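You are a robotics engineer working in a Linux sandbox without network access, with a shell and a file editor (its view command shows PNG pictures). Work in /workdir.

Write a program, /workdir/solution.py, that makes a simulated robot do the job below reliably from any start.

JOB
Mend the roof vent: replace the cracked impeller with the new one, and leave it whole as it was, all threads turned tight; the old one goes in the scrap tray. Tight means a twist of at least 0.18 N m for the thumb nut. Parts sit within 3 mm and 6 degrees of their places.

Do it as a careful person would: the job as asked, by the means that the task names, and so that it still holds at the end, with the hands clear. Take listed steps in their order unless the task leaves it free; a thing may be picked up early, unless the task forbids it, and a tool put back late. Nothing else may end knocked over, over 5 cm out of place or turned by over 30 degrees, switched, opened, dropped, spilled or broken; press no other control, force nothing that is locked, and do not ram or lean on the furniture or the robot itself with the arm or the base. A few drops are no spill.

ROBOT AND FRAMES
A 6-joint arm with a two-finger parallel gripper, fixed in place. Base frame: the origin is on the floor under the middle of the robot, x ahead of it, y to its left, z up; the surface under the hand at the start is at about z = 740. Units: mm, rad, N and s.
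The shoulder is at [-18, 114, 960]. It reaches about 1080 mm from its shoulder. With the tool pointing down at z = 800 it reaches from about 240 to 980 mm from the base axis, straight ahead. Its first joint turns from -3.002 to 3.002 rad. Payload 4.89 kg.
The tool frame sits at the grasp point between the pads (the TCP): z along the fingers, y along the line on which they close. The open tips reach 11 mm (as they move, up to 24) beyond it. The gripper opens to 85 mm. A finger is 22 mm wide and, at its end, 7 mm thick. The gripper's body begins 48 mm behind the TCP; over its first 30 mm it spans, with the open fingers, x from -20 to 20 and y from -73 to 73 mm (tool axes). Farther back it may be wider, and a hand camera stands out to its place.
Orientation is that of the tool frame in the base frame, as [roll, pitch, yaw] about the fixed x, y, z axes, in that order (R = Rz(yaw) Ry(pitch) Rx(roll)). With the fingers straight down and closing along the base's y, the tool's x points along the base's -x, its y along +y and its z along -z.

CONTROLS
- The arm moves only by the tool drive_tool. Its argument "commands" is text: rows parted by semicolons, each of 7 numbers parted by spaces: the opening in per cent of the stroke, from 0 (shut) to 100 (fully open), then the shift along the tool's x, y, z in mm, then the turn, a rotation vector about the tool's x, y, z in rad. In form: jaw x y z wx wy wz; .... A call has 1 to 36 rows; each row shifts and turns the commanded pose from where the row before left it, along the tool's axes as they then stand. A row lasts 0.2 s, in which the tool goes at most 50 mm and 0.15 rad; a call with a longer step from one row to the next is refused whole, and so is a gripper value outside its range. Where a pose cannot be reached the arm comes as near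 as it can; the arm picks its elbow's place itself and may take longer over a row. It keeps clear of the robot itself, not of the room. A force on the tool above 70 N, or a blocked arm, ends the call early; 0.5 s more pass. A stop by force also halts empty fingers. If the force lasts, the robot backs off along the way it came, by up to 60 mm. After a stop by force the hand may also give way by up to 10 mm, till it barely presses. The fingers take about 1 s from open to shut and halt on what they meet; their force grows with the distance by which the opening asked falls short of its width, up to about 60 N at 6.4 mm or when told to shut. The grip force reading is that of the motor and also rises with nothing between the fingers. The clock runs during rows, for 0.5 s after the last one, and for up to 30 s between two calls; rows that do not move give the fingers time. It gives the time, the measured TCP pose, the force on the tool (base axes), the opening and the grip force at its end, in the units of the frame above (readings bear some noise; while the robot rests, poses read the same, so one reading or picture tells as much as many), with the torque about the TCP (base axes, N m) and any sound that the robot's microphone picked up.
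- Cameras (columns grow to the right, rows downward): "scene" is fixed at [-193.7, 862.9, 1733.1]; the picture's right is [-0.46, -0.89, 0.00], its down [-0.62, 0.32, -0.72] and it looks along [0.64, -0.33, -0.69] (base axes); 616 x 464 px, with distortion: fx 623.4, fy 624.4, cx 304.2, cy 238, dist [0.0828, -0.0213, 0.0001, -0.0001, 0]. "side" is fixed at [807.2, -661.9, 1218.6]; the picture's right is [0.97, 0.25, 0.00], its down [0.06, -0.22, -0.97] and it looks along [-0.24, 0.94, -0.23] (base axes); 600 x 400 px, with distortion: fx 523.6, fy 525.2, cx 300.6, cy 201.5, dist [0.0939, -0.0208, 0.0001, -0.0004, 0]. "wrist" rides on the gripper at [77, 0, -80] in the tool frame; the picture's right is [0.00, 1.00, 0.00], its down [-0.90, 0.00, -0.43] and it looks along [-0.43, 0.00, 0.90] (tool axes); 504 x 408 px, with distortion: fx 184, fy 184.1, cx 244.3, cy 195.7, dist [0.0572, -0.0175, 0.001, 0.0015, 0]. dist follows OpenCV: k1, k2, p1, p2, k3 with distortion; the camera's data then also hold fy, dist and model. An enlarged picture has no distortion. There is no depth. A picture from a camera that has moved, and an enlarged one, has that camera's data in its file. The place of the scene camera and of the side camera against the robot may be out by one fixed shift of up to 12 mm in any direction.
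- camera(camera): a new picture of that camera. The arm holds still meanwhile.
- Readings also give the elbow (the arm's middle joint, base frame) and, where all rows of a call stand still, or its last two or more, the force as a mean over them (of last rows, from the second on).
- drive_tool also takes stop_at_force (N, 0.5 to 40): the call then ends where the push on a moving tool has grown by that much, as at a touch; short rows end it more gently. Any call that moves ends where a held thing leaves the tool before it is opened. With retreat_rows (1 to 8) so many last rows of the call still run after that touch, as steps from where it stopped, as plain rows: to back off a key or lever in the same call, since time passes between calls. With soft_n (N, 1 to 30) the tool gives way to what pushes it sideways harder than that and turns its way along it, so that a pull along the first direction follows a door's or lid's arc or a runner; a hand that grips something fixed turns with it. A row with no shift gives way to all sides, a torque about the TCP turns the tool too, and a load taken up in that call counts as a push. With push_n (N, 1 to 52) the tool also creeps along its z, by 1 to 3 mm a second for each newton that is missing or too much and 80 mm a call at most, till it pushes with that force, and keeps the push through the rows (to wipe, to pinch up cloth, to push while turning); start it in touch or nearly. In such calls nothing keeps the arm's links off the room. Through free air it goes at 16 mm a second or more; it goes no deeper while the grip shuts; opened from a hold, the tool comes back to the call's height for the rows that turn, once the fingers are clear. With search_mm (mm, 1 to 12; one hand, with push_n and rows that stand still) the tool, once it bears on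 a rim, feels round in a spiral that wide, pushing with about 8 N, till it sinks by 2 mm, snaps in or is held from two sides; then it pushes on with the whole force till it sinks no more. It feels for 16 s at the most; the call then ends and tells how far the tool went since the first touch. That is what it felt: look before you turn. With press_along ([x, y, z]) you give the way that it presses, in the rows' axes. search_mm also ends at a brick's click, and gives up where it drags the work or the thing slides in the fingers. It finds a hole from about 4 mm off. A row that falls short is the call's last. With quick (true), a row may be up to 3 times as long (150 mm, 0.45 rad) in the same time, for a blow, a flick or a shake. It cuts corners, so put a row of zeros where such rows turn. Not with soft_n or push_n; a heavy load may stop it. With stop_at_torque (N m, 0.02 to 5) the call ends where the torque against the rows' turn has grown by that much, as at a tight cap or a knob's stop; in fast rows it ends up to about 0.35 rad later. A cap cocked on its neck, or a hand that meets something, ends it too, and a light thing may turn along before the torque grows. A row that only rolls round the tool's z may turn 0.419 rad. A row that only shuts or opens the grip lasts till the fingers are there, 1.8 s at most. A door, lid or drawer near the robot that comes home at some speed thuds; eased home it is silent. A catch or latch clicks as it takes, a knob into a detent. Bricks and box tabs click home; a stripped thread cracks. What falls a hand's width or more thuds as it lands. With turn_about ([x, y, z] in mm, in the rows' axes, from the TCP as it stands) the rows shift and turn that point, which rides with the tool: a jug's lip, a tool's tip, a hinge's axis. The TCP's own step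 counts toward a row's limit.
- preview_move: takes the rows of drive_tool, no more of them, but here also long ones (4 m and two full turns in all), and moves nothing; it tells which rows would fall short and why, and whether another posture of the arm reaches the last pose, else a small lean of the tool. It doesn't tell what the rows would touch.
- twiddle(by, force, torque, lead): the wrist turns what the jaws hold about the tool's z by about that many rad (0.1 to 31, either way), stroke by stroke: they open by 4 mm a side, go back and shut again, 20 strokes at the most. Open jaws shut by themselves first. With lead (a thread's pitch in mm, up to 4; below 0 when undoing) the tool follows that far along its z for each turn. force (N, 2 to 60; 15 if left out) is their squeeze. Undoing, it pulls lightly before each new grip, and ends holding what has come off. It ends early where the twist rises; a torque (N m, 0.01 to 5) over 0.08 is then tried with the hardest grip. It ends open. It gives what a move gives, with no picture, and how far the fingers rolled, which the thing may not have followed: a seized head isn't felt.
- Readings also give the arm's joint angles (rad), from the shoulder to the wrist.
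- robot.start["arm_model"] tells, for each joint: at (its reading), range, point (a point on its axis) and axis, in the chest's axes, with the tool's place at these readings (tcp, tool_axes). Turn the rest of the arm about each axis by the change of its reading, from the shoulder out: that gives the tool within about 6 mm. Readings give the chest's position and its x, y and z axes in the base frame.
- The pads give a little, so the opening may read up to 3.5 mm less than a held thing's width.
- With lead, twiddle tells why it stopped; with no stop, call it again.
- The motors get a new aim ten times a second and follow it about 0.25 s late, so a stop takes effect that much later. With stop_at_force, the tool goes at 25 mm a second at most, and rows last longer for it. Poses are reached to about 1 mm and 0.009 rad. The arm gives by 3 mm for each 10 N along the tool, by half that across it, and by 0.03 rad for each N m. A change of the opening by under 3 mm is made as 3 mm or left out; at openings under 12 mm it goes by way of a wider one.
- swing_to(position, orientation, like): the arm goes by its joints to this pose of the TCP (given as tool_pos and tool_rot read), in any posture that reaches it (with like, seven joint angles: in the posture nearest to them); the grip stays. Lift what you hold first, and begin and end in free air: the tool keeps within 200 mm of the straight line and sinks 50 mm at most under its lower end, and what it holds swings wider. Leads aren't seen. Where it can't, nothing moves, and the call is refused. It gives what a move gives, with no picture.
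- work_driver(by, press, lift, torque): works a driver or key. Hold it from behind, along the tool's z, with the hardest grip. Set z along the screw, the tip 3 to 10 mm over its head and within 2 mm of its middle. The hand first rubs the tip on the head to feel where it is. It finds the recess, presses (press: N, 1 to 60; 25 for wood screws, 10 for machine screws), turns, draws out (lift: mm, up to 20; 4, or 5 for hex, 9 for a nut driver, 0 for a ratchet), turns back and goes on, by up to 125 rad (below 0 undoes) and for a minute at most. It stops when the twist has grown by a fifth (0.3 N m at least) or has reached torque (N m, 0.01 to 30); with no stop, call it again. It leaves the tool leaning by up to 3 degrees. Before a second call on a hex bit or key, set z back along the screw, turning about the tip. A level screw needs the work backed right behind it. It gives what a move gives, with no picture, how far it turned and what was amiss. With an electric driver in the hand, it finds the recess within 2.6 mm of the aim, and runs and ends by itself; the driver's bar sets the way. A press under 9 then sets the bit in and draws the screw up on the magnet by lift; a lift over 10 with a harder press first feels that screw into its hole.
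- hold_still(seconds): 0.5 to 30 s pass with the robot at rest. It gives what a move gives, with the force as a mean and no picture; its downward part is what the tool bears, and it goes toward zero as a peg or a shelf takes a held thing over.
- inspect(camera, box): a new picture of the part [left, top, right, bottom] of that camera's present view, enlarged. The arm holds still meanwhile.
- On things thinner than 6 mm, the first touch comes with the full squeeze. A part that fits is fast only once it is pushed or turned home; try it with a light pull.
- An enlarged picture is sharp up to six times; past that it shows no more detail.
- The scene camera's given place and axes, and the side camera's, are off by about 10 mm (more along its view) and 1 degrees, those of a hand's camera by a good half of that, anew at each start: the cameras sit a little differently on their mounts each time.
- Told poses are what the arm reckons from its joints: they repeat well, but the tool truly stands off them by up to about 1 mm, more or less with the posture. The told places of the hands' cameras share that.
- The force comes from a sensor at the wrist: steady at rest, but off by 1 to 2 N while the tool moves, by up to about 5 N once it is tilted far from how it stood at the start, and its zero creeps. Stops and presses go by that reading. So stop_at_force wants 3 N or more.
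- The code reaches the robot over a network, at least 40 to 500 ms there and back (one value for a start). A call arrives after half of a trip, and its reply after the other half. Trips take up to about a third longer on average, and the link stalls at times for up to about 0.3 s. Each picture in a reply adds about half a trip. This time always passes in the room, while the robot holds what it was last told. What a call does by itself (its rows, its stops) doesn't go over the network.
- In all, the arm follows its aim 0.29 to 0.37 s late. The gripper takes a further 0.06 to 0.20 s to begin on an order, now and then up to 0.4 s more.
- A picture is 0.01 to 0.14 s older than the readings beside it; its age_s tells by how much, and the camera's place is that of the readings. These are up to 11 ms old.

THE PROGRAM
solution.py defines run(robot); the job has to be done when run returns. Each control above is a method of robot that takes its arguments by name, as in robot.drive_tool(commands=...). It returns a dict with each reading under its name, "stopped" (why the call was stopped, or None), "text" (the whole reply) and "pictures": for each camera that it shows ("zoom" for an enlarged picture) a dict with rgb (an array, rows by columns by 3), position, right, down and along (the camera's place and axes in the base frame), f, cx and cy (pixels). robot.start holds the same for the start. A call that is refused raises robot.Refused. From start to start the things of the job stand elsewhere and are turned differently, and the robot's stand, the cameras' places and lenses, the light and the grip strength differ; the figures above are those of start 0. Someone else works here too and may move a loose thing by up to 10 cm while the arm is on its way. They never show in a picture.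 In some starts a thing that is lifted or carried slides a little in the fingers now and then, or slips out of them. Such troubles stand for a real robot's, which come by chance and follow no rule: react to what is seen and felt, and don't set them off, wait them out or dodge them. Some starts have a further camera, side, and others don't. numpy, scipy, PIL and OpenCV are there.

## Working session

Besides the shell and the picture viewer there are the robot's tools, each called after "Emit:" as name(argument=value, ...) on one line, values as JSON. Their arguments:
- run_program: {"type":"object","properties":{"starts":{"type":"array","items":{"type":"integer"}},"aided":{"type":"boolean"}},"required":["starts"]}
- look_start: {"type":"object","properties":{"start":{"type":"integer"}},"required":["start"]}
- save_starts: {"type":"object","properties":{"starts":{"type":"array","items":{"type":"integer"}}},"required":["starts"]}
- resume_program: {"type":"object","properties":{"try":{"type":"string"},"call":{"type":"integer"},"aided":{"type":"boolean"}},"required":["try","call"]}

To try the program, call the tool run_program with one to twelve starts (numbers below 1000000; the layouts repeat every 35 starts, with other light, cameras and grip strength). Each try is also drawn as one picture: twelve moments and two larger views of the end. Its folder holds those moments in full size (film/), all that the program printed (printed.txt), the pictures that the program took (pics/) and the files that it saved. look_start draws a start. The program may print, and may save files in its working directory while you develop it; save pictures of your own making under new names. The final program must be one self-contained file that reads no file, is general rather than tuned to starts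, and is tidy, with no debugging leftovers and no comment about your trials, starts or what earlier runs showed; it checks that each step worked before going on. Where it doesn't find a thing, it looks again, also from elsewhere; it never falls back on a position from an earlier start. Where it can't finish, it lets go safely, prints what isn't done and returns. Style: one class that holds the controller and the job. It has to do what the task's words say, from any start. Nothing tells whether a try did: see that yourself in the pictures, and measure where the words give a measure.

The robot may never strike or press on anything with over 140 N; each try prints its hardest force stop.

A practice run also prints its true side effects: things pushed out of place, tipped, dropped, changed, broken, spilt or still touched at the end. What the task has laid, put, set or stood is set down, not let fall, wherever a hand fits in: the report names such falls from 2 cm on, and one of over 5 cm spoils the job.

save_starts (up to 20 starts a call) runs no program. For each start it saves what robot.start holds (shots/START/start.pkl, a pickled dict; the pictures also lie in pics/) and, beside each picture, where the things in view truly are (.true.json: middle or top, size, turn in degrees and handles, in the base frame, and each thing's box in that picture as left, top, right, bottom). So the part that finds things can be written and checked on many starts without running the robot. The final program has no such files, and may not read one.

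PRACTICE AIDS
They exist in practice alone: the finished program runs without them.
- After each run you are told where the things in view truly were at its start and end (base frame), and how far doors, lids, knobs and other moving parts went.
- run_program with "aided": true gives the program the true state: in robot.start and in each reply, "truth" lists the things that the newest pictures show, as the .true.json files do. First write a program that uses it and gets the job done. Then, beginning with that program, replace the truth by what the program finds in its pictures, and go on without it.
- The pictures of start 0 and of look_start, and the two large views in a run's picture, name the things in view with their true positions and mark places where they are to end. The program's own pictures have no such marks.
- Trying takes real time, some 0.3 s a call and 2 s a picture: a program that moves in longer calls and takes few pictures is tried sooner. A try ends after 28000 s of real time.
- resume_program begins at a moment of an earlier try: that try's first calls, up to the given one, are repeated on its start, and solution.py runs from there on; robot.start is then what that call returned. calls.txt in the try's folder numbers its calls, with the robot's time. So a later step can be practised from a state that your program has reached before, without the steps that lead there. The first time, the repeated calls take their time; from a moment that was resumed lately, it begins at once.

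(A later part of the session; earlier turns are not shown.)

```bash
cd /workdir; tail -12 runs/063_start287/log.txt | cut -c1-200; f=runs/063_start289/log.txt; awk '/DROPPED/{n++} n==3' $f | grep "TAKE\|grasp\|PRINT S\|RECOG q\|DROPPED" | sed 's/stopped in row/ST/; s/the force on the tool changed.*/touch/' | cut -c1-150 | head -42; grep -h "TRUE" $f | awk '/tilt 12[0-9]/' | head -2 | cut -c1-220
```

```text
247 t540.8 grasp/close_on/jaws [586.2, 569.7, 789.3] [3.119, 0.173, -2.489] F [-0.1, -0.7, 0.4] Tz 0.03 w 27.2
  MATCH#47 248 new impeller wrist held=True guess [587.59 570.24 782.05] -> q 0.93 n 174 [587.3  570.97 782.05] tilt 10.1 yaw 134.7 cpu 0.5 TRUE [590.0, 573.0] 793.0 tilt 10 yaw -10.0
  GRIP new impeller True pos [-0.37  0.17  7.43] change [-0.2   0.76  0.05] rot [ 0.21 -0.23  0.06]
249 t544.6 _drop/travel/move [578.7, 495.8, 883.3] [3.138, 0.002, -2.536] F [0.3, 0.2, -0.7] Tz 0.0 w 26.8
250 t546.1 travel/move/rest [578.8, 495.8, 883.3] [3.138, 0.002, -2.536] F [0.3, 0.2, -0.6] Tz 0.0 w 26.8
251 t547.6 _drop/travel/move [580.0, 495.4, 883.4] [3.138, 0.002, -2.536] F [0.2, -0.1, -0.2] Tz 0.0 w 26.8
252 t550.1 bring/sabotage/_drop [703.8, 612.1, 883.4] [3.14, -0.002, -2.527] F [-0.2, -0.5, -0.3] Tz 0.01 w 42.0
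253 t552.9 bring/sabotage/_drop [703.9, 612.1, 883.5] [3.14, -0.002, -2.527] F [0.1, -0.7, -0.3] Tz 0.01 w 42.0
254 t554.9 _drop/travel/move [660.6, 570.5, 940.5] [3.14, -0.001, -2.545] F [0.1, -0.5, 0.0] Tz 0.02 w 42.0
PRINT DROP new impeller ('in', np.int64(0)) -> None
PRINT new w[new impeller slipped out of the finge]w | r120/z22/10 gone
TRUTH {'name': 'leaflet', 'centre': [904.0, 826.0, 873.0], 'size': [420.0, 193.0, 265.0], 'yaw': -50.0, 'tilt': 0, 'foot_top_z': [740.0, 1005.0]} [704.26 611.89 740.6 ]
==== DROPPED o | r83/z38/123
  RECOG q 0.87 mid [ 48.57 -67.76  37.34] tilt 123
  RECOG q 0.82 mid [ 48.41 -67.98  36.59] tilt 123
  RECOG q 0.70 mid [ 48.64 -67.83  36.42] tilt 123
  RECOG q 0.87 mid [ 48.66 -67.84  36.3 ] tilt 123
  RECOG q 0.77 mid [ 49.05 -67.96  37.4 ] tilt 123
  TAKE cracked impeller TIP [768.01 555.44 819.01] tilt 35.1 yaw 2.6
366 t1054.7 take/grasp/move [776.4, 572.0, 869.0] [3.138, 0.1, -3.096] F [0.6, 0.2, -0.4] Tz -0.02 w 21.9
367 t1058.6 take/grasp/feel [759.4, 551.8, 831.8] [3.138, 0.1, -3.096] F [0.6, 0.2, -0.3] Tz -0.01 w 21.9
368 t1060.3 grasp/close_on/jaws [760.1, 548.3, 836.2] [-3.114, 0.103, -3.081] F [0.3, -9.3, 8.1] Tz 0.39 w 5.1
369 t1062.2 grasp/close_on/jaws [760.1, 548.3, 836.1] [-3.114, 0.103, -3.082] F [0.3, 0.0, -0.1] Tz -0.02 w 21.9
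PRINT Setback: the fingers missed the cracked impeller
  RECOG q 0.79 mid [ 47.87 -64.54  37.6 ] tilt 121
  RECOG q 0.67 mid [ 48.08 -64.37  37.34] tilt 121
  RECOG q 0.88 mid [ 47.56 -64.46  37.39] tilt 121
  RECOG q 0.74 mid [ 48.33 -64.52  38.5 ] tilt 120
  TAKE cracked impeller TIP [768.15 556.06 820.36] tilt 33.8 yaw 2.0
383 t1121.8 take/grasp/move [776.3, 570.5, 871.1] [3.14, 0.104, -3.106] F [0.4, 0.1, -0.2] Tz -0.03 w 21.9
384 t1125.5 take/grasp/feel [759.2, 553.8, 833.1] [3.14, 0.104, -3.106] F [0.8, -0.1, 0.3] Tz -0.01 w 21.9
385 t1127.2 grasp/close_on/jaws [760.1, 548.7, 836.0] [-3.11, 0.108, -3.089] F [1.0, -11.1, 6.2] Tz 0.54 w 5.1
386 t1129.2 grasp/close_on/jaws [760.0, 549.2, 835.3] [-3.108, 0.111, -3.087] F [0.1, 0.1, -0.5] Tz -0.01 w 21.9
PRINT Setback: the fingers missed the cracked impeller
  RECOG q 0.81 mid [ 48.2  -64.06  37.74] tilt 121
  RECOG q 0.65 mid [ 48.23 -63.81  37.51] tilt 121
  RECOG q 0.87 mid [ 47.97 -63.97  37.61] tilt 121
  RECOG q 0.77 mid [ 48.56 -64.17  38.11] tilt 121
  TAKE cracked impeller TIP [769.22 556.29 820.38] tilt 34.3 yaw 1.5
400 t1188.1 take/grasp/move [778.6, 570.2, 870.8] [3.141, 0.101, -3.119] F [0.7, 0.1, 0.0] Tz 0.0 w 21.9
401 t1191.8 take/grasp/feel [760.4, 553.3, 833.8] [3.141, 0.101, -3.119] F [0.8, 0.4, 0.2] Tz 0.01 w 21.9
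402 t1193.5 grasp/close_on/jaws [760.9, 548.4, 836.5] [-3.108, 0.103, -3.098] F [0.2, -10.9, 4.5] Tz 0.6 w 5.1
403 t1195.4 grasp/close_on/jaws [761.4, 548.9, 836.1] [-3.108, 0.104, -3.098] F [0.4, 0.2, 0.4] Tz 0.0 w 21.9
PRINT Setback: the fingers missed the cracked impeller
  RECOG q 0.81 mid [ 47.77 -65.83  37.41] tilt 122
  RECOG q 0.68 mid [ 47.66 -65.64  37.36] tilt 122
  RECOG q 0.89 mid [ 47.77 -65.77  37.15] tilt 122
  RECOG q 0.76 mid [ 48.28 -66.12  38.14] tilt 121
  TAKE cracked impeller TIP [769.42 554.64 819.74] tilt 35.0 yaw -0.2
417 t1254.0 take/grasp/move [779.5, 569.1, 869.8] [-3.14, 0.101, 3.138] F [0.4, 0.6, -0.4] Tz 0.0 w 21.9
418 t1257.8 take/grasp/feel [761.4, 553.1, 833.4] [-3.14, 0.101, 3.138] F [0.8, 0.1, 0.1] Tz 0.0 w 21.9
419 t1259.7 grasp/close_on/jaws [761.8, 548.0, 836.4] [-3.107, 0.105, -3.126] F [1.2, -10.1, 6.0] Tz 0.57 w 5.1
420 t1261.3 grasp/close_on/jaws [762.0, 548.2, 836.2] [-3.105, 0.101, -3.124] F [0.4, 0.0, -0.3] Tz -0.03 w 21.9
PRINT Setback: the fingers missed the cracked impeller
  MATCH#77 331 cracked impeller wrist held=False guess [686.32 505.94 778.1 ] -> None cpu 1.9 TRUE [753.0, 544.0] 833.0 tilt 123 yaw 49.0
  MATCH#78 333 cracked impeller wrist held=False guess [686.32 505.94 778.1 ] -> None cpu 1.9 TRUE [753.0, 544.0] 833.0 tilt 123 yaw 49.0
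```

View /workdir/runs/063_start287/film.png

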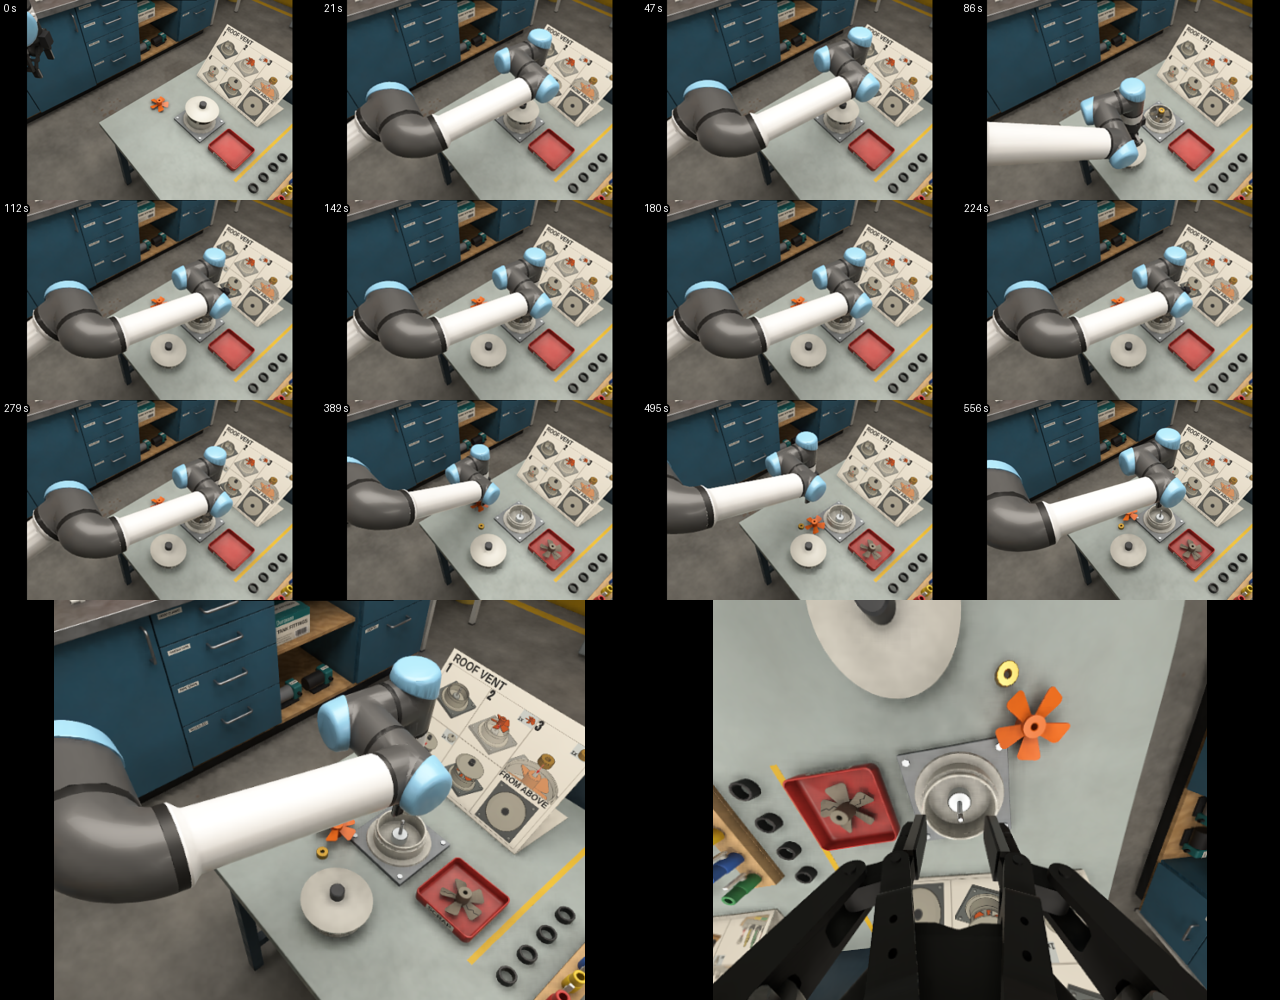

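```bash
cd /workdir; ls dev | head -80; wc -l dev/main.py; sed -n 1,420p dev/main.py
```

```text
a.png
base.py
build.sh
cast1.py
cast2.py
cast3.py
cyl2.py
cyl3.py
debug.py
e1.py
e10.py
e11.py
e12.py
e13.py
e14.py
e15.py
e16.py
e17.py
e18.py
e19.py
e2.py
e3.py
e30.py
e4.py
e5.py
e6.py
e7.py
e8.py
e9.py
ed.py
ev.py
fitlib.py
m_scene_0.png
m_scene_18.png
m_scene_27.png
m_scene_9.png
m_wrist_0.png
m_wrist_18.png
m_wrist_27.png
m_wrist_9.png
main.py
main_v1.py
main_v10.py
main_v11.py
main_v12.py
main_v13.py
main_v14.py
main_v2.py
main_v3.py
main_v4.py
main_v5.py
main_v6.py
main_v7.py
main_v8.py
main_v9.py
mm.py
mont.py
off.py
pq.py
t1.py
t10.py
t11.py
t12.py
t13.py
t14.py
t2.py
t3.py
t30.py
t31.py
t32.py
t33.py
t34.py
t35.py
t36.py
t37.py
t4.py
t5.py
t6.py
t7.py
t8.py
1646 dev/main.py
"""Mend the roof vent: cowl off, nut off, impellers swapped, nut tight, cowl snapped on.

Lengths are in mm, angles in rad, poses are 4 x 4 matrices in the base frame. A part's own
frame sits in the middle of its top face, with z up along its axis.
"""
from collections import namedtuple
from itertools import chain, product
from types import SimpleNamespace

import cv2
import numpy as np
from numpy.lib.stride_tricks import sliding_window_view
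from numpy.linalg import inv, norm
from scipy.optimize import least_squares
from scipy.spatial.transform import Rotation

# radius and height: the whole part. waist: its width where it is gripped. gape: the opening with
# which the fingers come down. bite: how far their tips reach down it. play: how far waist and bite
# may be off. rings: its circular edges as (radius, height, the half that shows). skirt: what
# stands out below. hues: its colour in degrees, or None for dull. offset: how far from its axis it
# is gripped.
Part = namedtuple("Part", "name radius height waist gape bite play rings skirt hues offset",
                  defaults=[0])
BORE = ((5.3, 0, "all"), (4.3, -1.1, "far"))
BORED_TOP = BORE + ((13, 0, "all"), (14, -1.1, "near"))
KNOB = ((13.1, 0, "all"), (14.9, -2.2, "far"), (14.9, -21.4, "near"))
RED, ORANGE, BRASS, GLARING_BRASS = (-20, 9), (9, 30), (31, 65), (50, 65)
COWL = Part("cowl", 74, 85, 30, 46, 19, 3.5, KNOB, "rim", None)
OLD = Part("cracked impeller", 47, 38, 28, 44, 16, 3.5, BORED_TOP, "blades", None)
NEW = Part("new impeller", 47, 38, 28, 44, 16, 3.5, BORED_TOP, "blades", ORANGE)
NUT = Part("thumb nut", 14, 13, 28, 44, 11, 3.5, BORED_TOP + ((14, -12.5, "near"),), None, BRASS)
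# The nut as it may lie after a fall. Its underside has no chamfer. On its edge or sunk in the
# housing, its frame sits in its middle, with y along the line on which the fingers are to close.
UPTURNED_NUT = NUT._replace(rings=BORE + ((13.85, 0, "all"), (14, -12, "near")))
EDGEWISE_NUT = NUT._replace(waist=13, gape=25, bite=-4, play=6, rings=())
SUNKEN_NUT = NUT._replace(waist=20, gape=36, bite=3, play=11, rings=())
# The cowl on its head stands on its knob or leans on knob and hat, with its foot ring on top. It
# is taken by that ring's wall, and then clasped between ring and hat to be turned over.
FOOT_RING = ((57, 0, "all"), (61, 0, "all"), (57, -13, "far"), (61, -12, "near"))
UPTURNED_COWL = COWL._replace(waist=4, bite=11, skirt=None, offset=59,
                              rings=FOOT_RING + ((74, -45.7, "all"),))
CLASPED_COWL = COWL._replace(waist=55, gape=76, play=8, rings=())
# A tumbled impeller is taken by the stub under its blades or, on its edge, by a blade's tip.
UPTURNED_IMPELLER = NEW._replace(bite=5.5, play=5, rings=())
EDGEWISE_IMPELLER = NEW._replace(height=92, waist=2.1, gape=22, bite=15, play=1.8, rings=())
COWL_RIM, COWL_LEAN = -36.4, 0.53
CREAM = np.array([1.04, 1, 0.92])  # the shares of red, green and blue in the cowl's hat
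POST_GAP, BLADE_GAP = 2 * np.pi / 6, 2 * np.pi / 5
BLADE_ROOT, BLADE_TIP, BLADE_LEVEL, BLADE_TWIST = (14, 8.5), (45.7, 16.6), -28.6, 0.45
TASKS = {OLD: "scrap the cracked impeller", NEW: "fit the new impeller",
         NUT: "screw the thumb nut tight", COWL: "snap the cowl on as it was"}

# Heights over the bench: the top of each part in its place, and the vent's own features.
SEAT = {COWL: 133, NUT: 87, OLD: 74, NEW: 74}
SPINDLE_TIP, THREAD_START, HOUSING_TOP = 84, 81.3, 60
HOUSING_RADIUS, HOUSING_BORE, BLADE_FOOT = 66, 52, 39
TRAY_SIDE, TRAY_RIM, TRAY_FLOOR = 140, 30, 4
PLACARD_GAP, PLACARD_SLOPE = 105, 0.3  # it stands behind the vent and leans away
PITCH = 1.25
TIGHT = 0.32  # N m
PUSH_LIMIT = 52  # N

STROKE = 85
SWING = 2.7  # the wrist's roll to either side of its middle
MIN_STRETCH, MAX_STRETCH = 220, 808  # from shoulder to wrist, short of the elbow's ends
WRIST_HEIGHT = 160  # with the wrist this far over the bench, the forearm clears all parts
TOOL_DOWN = np.diag([-1.0, 1.0, -1.0, 1.0])
UP = np.array([0.0, 0.0, 1.0])
HEADROOM, ROOM = 13, 12  # the gaps wanted under a load and beside the hand
LOOKOUT = 200  # the TCP's height over the bench for a look from above
CELL = 4
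COMPASS = np.arange(32) * np.pi / 16
ATTEMPTS = 14


def pose_of(position=(0, 0, 0), turn=(0, 0, 0)):
    """The pose with this position and rotation vector."""
    pose = np.eye(4)
    pose[:3, :3] = Rotation.from_rotvec(turn).as_matrix()
    pose[:3, 3] = position
    return pose


# In an impeller's frame: its blades, with x outward, and the frames by which it is taken.
FIFTHS = [pose_of(turn=number * BLADE_GAP * UP) for number in range(5)]
BLADES = [fifth @ pose_of(BLADE_LEVEL * UP, (BLADE_TWIST, 0, 0)) for fifth in FIFTHS]
TIPS = [blade @ pose_of((BLADE_TIP[0], 0, 0), [2 * np.pi / 27 ** 0.5] * 3) for blade in BLADES]
STUBS = [fifth @ pose_of(-NEW.height * UP, (np.pi, 0, 0)) for fifth in FIFTHS]


def raised(pose, height):
    return pose_of(height * UP) @ pose


def apply(pose, points):
    return points @ pose[:3, :3].T + pose[:3, 3]


def wrap(angle, period=2 * np.pi):
    return (angle + period / 2) % period - period / 2


def tilt_and_yaw(pose):
    """Splits a rotation into a yaw and the level rotation vector that tilts it afterwards."""
    axis = np.cross(UP, pose[:3, 2])
    tilt = axis * np.arctan2(norm(axis), pose[2, 2]) / max(norm(axis), 1e-9)
    level = pose_of(turn=-tilt) @ pose
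    return tilt, np.arctan2(level[1, 0], level[0, 0])


def tilt_of(pose):
    return norm(tilt_and_yaw(pose)[0])


def yaw_of(pose):
    return tilt_and_yaw(pose)[1]


def tip_reach(width):
    """How far the fingertips stand beyond the TCP at this opening."""
    return np.interp(width, (0, 28, 40, 60, 85), (24, 23.5, 22.3, 19, 11))


def hand_points(opening):
    """Points through the fingers, the gap between them, the gripper's body and its camera."""
    half = opening / 2
    sections = ((11, half + 7, 23), (10, half + 14, 16), (11, half + 14, -2), (14, half + 30, -19),
                (20, half + 42, -45), (20, 72, -72), (42, 45, -85), (45, 45, -160), (65, 65, -240))
    return np.array([(x * wide, y * long, z) for wide, long, z in sections
                     for x in np.linspace(-1, 1, 5) for y in np.linspace(-1, 1, 11)]
                    + [(x, y, -58) for x in (60, 80, 100) for y in (-20, 0, 20)])


def arc(radius, height, angles):
    """Points and tangents of a level circle."""
    cos, sin, zero = np.cos(angles), np.sin(angles), np.zeros_like(angles)
    return np.c_[radius * cos, radius * sin, height + zero], np.c_[-sin, cos, zero]


def on_its_head(lean):
    """The upturned cowl's pose, tipped toward x about the edge of its knob."""
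    return pose_of(turn=(0, lean, 0)) @ pose_of((-14, 0, COWL.height))


def behind_impeller(points, eye):
    """Which points, in an impeller's frame, its hub or its blades hide from the eye."""
    rays = (eye - points) / norm(eye - points, axis=1, keepdims=True)
    x, y, z = (points + np.arange(2, 62, 3)[:, None, None] * rays).T
    hidden = ((np.hypot(x, y) < NEW.waist / 2 - 1) & (z < -1.2) & (z > 1.2 - NEW.height)).any(1)
    for blade in BLADES:
        starts, ways = (points - blade[:3, 3]) @ blade[:3, :3], rays @ blade[:3, :3]
        lengths = -starts[:, 2:] / ways[:, 2:]
        outward, across, _ = (starts + lengths * ways).T
        half_width = np.interp(outward, *zip(BLADE_ROOT, BLADE_TIP), left=0, right=0)
        hidden |= (lengths[:, 0] > 0) & (abs(starts[:, 2]) > 2) & (abs(across) < half_width)
    return hidden


def line(start, end, count):
    """Points and tangents of a straight edge, short of its corners."""
    start, span = np.asarray(start, float), np.subtract(end, start)
    shares = np.linspace(0.2, 0.8, count)[:, None]
    return start + shares * span, np.tile(span / norm(span), (count, 1))


def project(view, points):
    seen = apply(inv(view.pose), points)
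    flat = seen[..., :2] / np.maximum(seen[..., 2:], 1)
    square = np.minimum((flat ** 2).sum(-1, keepdims=True), 4)
    return flat * (1 + view.dist[0] * square + view.dist[1] * square ** 2) * view.f + view.centre


def sample(image, pixels):
    """The image at a two-dimensional array of pixels."""
    return cv2.remap(image, pixels.astype(np.float32), None, cv2.INTER_LINEAR)


def extents(pixels):
    """How far the pixels reach in each direction of the compass."""
    return (pixels @ np.array([np.cos(COMPASS), np.sin(COMPASS)])).max(0)


def ring_mean(image, inner, outer):
    """The mean of a top view between these distances from each of its points."""
    offsets = CELL * np.arange(-(outer // CELL), outer // CELL + 1)
    distance = np.hypot(*np.meshgrid(offsets, offsets))
    ring = (distance >= inner) & (distance < outer)
    return cv2.filter2D(image.astype(np.float32), -1, ring / ring.sum())


def has_hue(rgb, hues, saturation=0.33):
    hsv = cv2.cvtColor(rgb.astype(np.float32) / 255, cv2.COLOR_RGB2HSV)
    hue = wrap(hsv[..., 0], 360)
    return (hue > hues[0]) & (hue <= hues[1]) & (hsv[..., 1] > saturation) & (hsv[..., 2] > 0.12)


def is_brass(rgb):
    return has_hue(rgb, BRASS, 0.5) | has_hue(rgb, GLARING_BRASS, 0.15) & (rgb.max(2) > 235)


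class VentRepair:
    """The arm's controller, its eyes and the job.

    A step that fails raises RuntimeError, or LookupError if its part is not to be had.
    """

    def __init__(self, robot):
        self.robot = robot
        self.troubles = RuntimeError, robot.Refused
        self.read(robot.start)
        self.aim = self.tool.copy()  # the commanded pose
        self.opening = 100.0
        self.arm_axis = np.add(robot.start["chest position"], robot.start["arm_model"]["point"][0])
        self.mount = np.eye(4)  # the wrist camera's true pose in its told one
        self.gains = np.ones(3)  # these take out its colour cast
        self.lenses = {name: self.view_of(name, picture)
                       for name, picture in robot.start["pictures"].items()}
        self.told_mount = inv(self.tool) @ self.lenses["wrist"].told
        self.bench = 740.0
        self.vent = None  # the spindle's axis, at the height of the bench
        self.tray = None
        self.where = {}  # each part's last known pose
        self.shape = {part: part for part in SEAT}  # each part as it lies
        self.held = None
        self.grip = None  # the held part's pose in the tool frame
        self.floor = None  # map of the free bench
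        self.post_yaw = None  # how the cowl's posts stood at first
        self.blade_yaw = None  # and the cracked impeller's blades
        self.placed = set()  # parts that the hand has put in their final places
        self.checked = set()  # those that have since been seen there
        self.fallen = set()  # parts whose pose is only a guess
        self.snags = []  # where the fingertips have met something
        self.holds_tried = []  # the shapes chosen for a tumbled impeller since the last grip
        self.idle_twist = self.twist

    # ---- Arm ----

    def read(self, reply):
        self.reply = reply
        self.tool = pose_of(reply["tool_pos"],
                            Rotation.from_euler("xyz", reply["tool_rot"]).as_rotvec())
        self.width = reply["width"]
        self.thrust = reply["wrist_force"][2]
        self.twist = reply["torque"][2]

    def follow(self, path, **guard):
        """Runs through the poses, one a row. Returns whether it was stopped on the way."""
        for first in range(0, len(path), 36):
            poses = [self.aim] + path[first:first + 36]
            rows = []
            for before, after in zip(poses, poses[1:]):
                step = inv(before) @ after
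                row = [self.opening, *step[:3, 3], *Rotation.from_matrix(step[:3, :3]).as_rotvec()]
                rows.append(" ".join(f"{value:.5f}" for value in row))
            self.read(self.robot.drive_tool(commands="; ".join(rows), **guard))
            self.aim = poses[-1].copy()
            stopped = self.reply["stopped"] or ""
            if "row's line" in stopped:
                way = np.linspace(poses[0][:3, 3], poses[-1][:3, 3], 500)
                self.aim[:3, 3] = way[norm(way - self.tool[:3, 3], axis=1).argmin()]
            elif stopped or "out of reach" in self.reply["text"]:
                self.aim = self.tool.copy()
            if self.held and self.width < self.shape[self.held].waist / 4:
                part, self.held = self.held, None
                self.where[part] = self.landing(part, self.tool @ self.grip)
                self.fallen.add(part)
                raise RuntimeError(f"the {part.name} slipped out of the fingers")
            if stopped:
                return True
        return False

    def rest(self):
        self.follow([self.aim] * 3)

    def jaws(self, width):
        self.opening = 100 * width / STROKE
        self.follow([self.aim])

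    def facing(self, position):
        """The heading of the arm's plane with the wrist over this position."""
        x, y = (position - self.arm_axis)[:2]
        return np.arctan2(y, x) - np.arcsin(134 / max(np.hypot(x, y), 200))

    def wrist_at(self, pose):
        """How far ahead of the shoulder and above it the first wrist joint is at this tool pose."""
        wrist = pose[:3, 3] - 242 * pose[:3, 2]
        facing = self.facing(wrist)
        ahead = np.array([np.cos(facing), np.sin(facing), 0])
        lean = np.arctan2(pose[:3, 2] @ ahead, -pose[2, 2])
        wrist -= self.arm_axis
        return wrist @ ahead - 100 * np.cos(lean), wrist[2] - 100 * np.sin(lean)

    def stretch(self, pose):
        return np.hypot(*self.wrist_at(pose))

    def within_reach(self, pose):
        """The pose, leaning outward about the TCP as far as it takes to reach it."""
        facing = self.facing(pose[:3, 3])
        for lean in np.arange(0, 0.8, 0.02):
            leaning = pose_of(turn=lean * np.array([np.sin(facing), -np.cos(facing), 0])) @ pose
            leaning[:3, 3] = pose[:3, 3]
            if self.stretch(leaning) <= MAX_STRETCH:
                return leaning
        raise RuntimeError("a place is out of reach")

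    def pointing_down(self, position, roll=0.0, lean=0.0):
        """The tool at this position, its camera toward the robot unless it is rolled."""
        heading = self.facing(position) + roll
        return pose_of(position, heading * UP) @ pose_of(turn=(0, -lean, 0)) @ TOOL_DOWN

    def roll_of(self, pose):
        return wrap(yaw_of(pose @ TOOL_DOWN) - self.facing(pose[:3, 3]))

    def leg(self, start, end):
        """Poses from start to end, eased in and out, with the wrist inside its range."""
        ends = np.array([[*pose[:3, 3], *tilt_and_yaw(pose @ TOOL_DOWN)[0],
                          self.facing(pose[:3, 3]) + self.roll_of(pose)] for pose in (start, end)])
        span = ends[1] - ends[0]
        rows = max(norm(span[:3]) / 36, (norm(span[3:6]) + abs(span[6])) / 0.11)
        shares = np.linspace(0, 1, int(rows) + 2)[1:]
        shares -= 0.3 * np.sin(2 * np.pi * shares) / (2 * np.pi)
        return [pose_of(state[:3], state[3:6]) @ pose_of(turn=state[6] * UP) @ TOOL_DOWN
                for state in ends[0] + shares[:, None] * span]

    def move(self, *stations):
        """Goes through free air by way of the stations and comes to rest at the last."""
        path = [self.aim]
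        for station in stations:
            path += self.leg(path[-1], station) + [station]
        goal, path = path[-1], path[1:]
        for tolerance in (1.4, 1.4, 3):
            if self.follow(path + [goal]) and (self.held or "left" not in self.reply["stopped"]):
                raise RuntimeError("the arm was stopped: " + self.reply["stopped"])
            miss = inv(goal) @ self.tool
            turn = Rotation.from_matrix(miss[:3, :3]).as_rotvec()
            if norm(miss[:3, 3]) < tolerance and norm(turn) < 0.01 * tolerance:
                self.aim = goal @ pose_of(0.2 * miss[:3, 3], 0.2 * turn)
                return
            if norm(self.reply["wrist_force"]) > 10:
                raise RuntimeError("the hand met something on its way")
            self.rest()
            self.aim = self.tool.copy()
            path = self.leg(self.aim, goal) + [goal]
        raise RuntimeError("the arm did not get to its goal")

    def travel_height(self):
        """The TCP's height at which the hand and its load pass over everything."""
        tops = [pose[2, 3] + self.shape[part].offset * norm(pose[2, :2])
                for part, pose in self.where.items() if part != self.held]
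        top = max(tops + [self.bench + (SPINDLE_TIP if self.where else SEAT[COWL])])
        hang = self.tool[2, 3] - self.underside() if self.held else tip_reach(0)
        return top + hang + HEADROOM

    def open_way(self, goal):
        """Whether the hand, raised a little, has room all the way to the goal."""
        start = raised(self.aim, HEADROOM)
        return self.has_room([start, *self.leg(start, goal)], self.width)

    def travel(self, goal):
        """Goes up, across and down to the goal; straight there if it lies above or below."""
        stations = []
        if norm(goal[:2, 3] - self.aim[:2, 3]) > (5 if self.held else 20):
            height = self.travel_height()
            if self.held == NUT and self.open_way(goal):
                height = min(height, self.aim[2, 3] + HEADROOM)
            stations = [raised(pose, height - pose[2, 3]) for pose in (self.aim, goal)
                        if pose[2, 3] < height - 1]
        self.move(*map(self.within_reach, stations + [goal]))

    def feel(self, shift, step=1.5):
        """Shifts the hand slowly until it touches something. Returns whether it did."""
        shares = np.linspace(0, 1, int(norm(shift) / step) + 2)[1:]
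        return self.follow([pose_of(share * shift) @ self.aim for share in shares], stop_at_force=4)

    def nudge(self, height):
        """Aims higher or lower, whatever the hand bears on, and reads the force at rest."""
        shares = np.linspace(0, 1, int(abs(height) / 2) + 2)[1:]
        self.follow([raised(self.aim, share * height) for share in (*shares, 1, 1)])

    def spin(self, angle, step, pitch=0.0, axis=None, **guard):
        """Turns the hand anticlockwise, seen from above, about its own axis or the one given."""
        axis = self.aim @ TOOL_DOWN if axis is None else axis
        offset = inv(axis) @ self.aim
        angles = np.linspace(0, angle, int(abs(angle) / step) + 2)[1:]
        return self.follow([axis @ pose_of(pitch * a / (2 * np.pi) * UP, a * UP) @ offset
                            for a in angles], **guard)

    # ---- Pictures ----

    def view_of(self, camera, picture):
        told = np.eye(4)
        told[:3] = np.array([picture[key] for key in ("right", "down", "along", "position")]).T
        mount, gains = (self.mount, self.gains) if camera == "wrist" else (np.eye(4), 1)
        raw = np.ascontiguousarray(picture["rgb"])
        return SimpleNamespace(
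            camera=camera, told=told, pose=told @ mount,
            raw=raw, rgb=np.minimum(raw * gains, 255).astype(np.uint8),
            f=np.array([picture["f"], picture.get("fy", picture["f"])]),
            centre=np.array([picture["cx"], picture["cy"]]), dist=picture.get("dist", (0, 0)))

    def look(self, camera="wrist"):
        return self.view_of(camera, self.robot.camera(camera=camera)["pictures"][camera])

    def zoom(self, camera, point, radius):
        """An enlarged view of the ball with this radius about the point, with its edges."""
        lens = self.lenses[camera]
        if camera == "wrist":
            lens.pose = self.tool @ self.told_mount @ self.mount
        size = np.array(lens.rgb.shape[1::-1])
        depth = max(apply(inv(lens.pose), point)[2], radius)
        half = size / 2 * np.clip(2 * lens.f[1] * radius / depth / size[1], 1 / 7, 1)
        middle = np.clip(project(lens, point), half, size - half)
        box = [int(round(value)) for value in (*(middle - half), *(middle + half))]
        view = self.view_of(camera, self.robot.inspect(camera=camera, box=box)["pictures"]["zoom"])
        return self.with_edges(view)

    @staticmethod
    def with_edges(view):
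        """Adds the colour structure tensor, as (xx, yy, xy), and the level of its noise."""
        smooth = cv2.GaussianBlur(16 * np.sqrt(view.raw.astype(np.float32)), (0, 0), 1.2)
```

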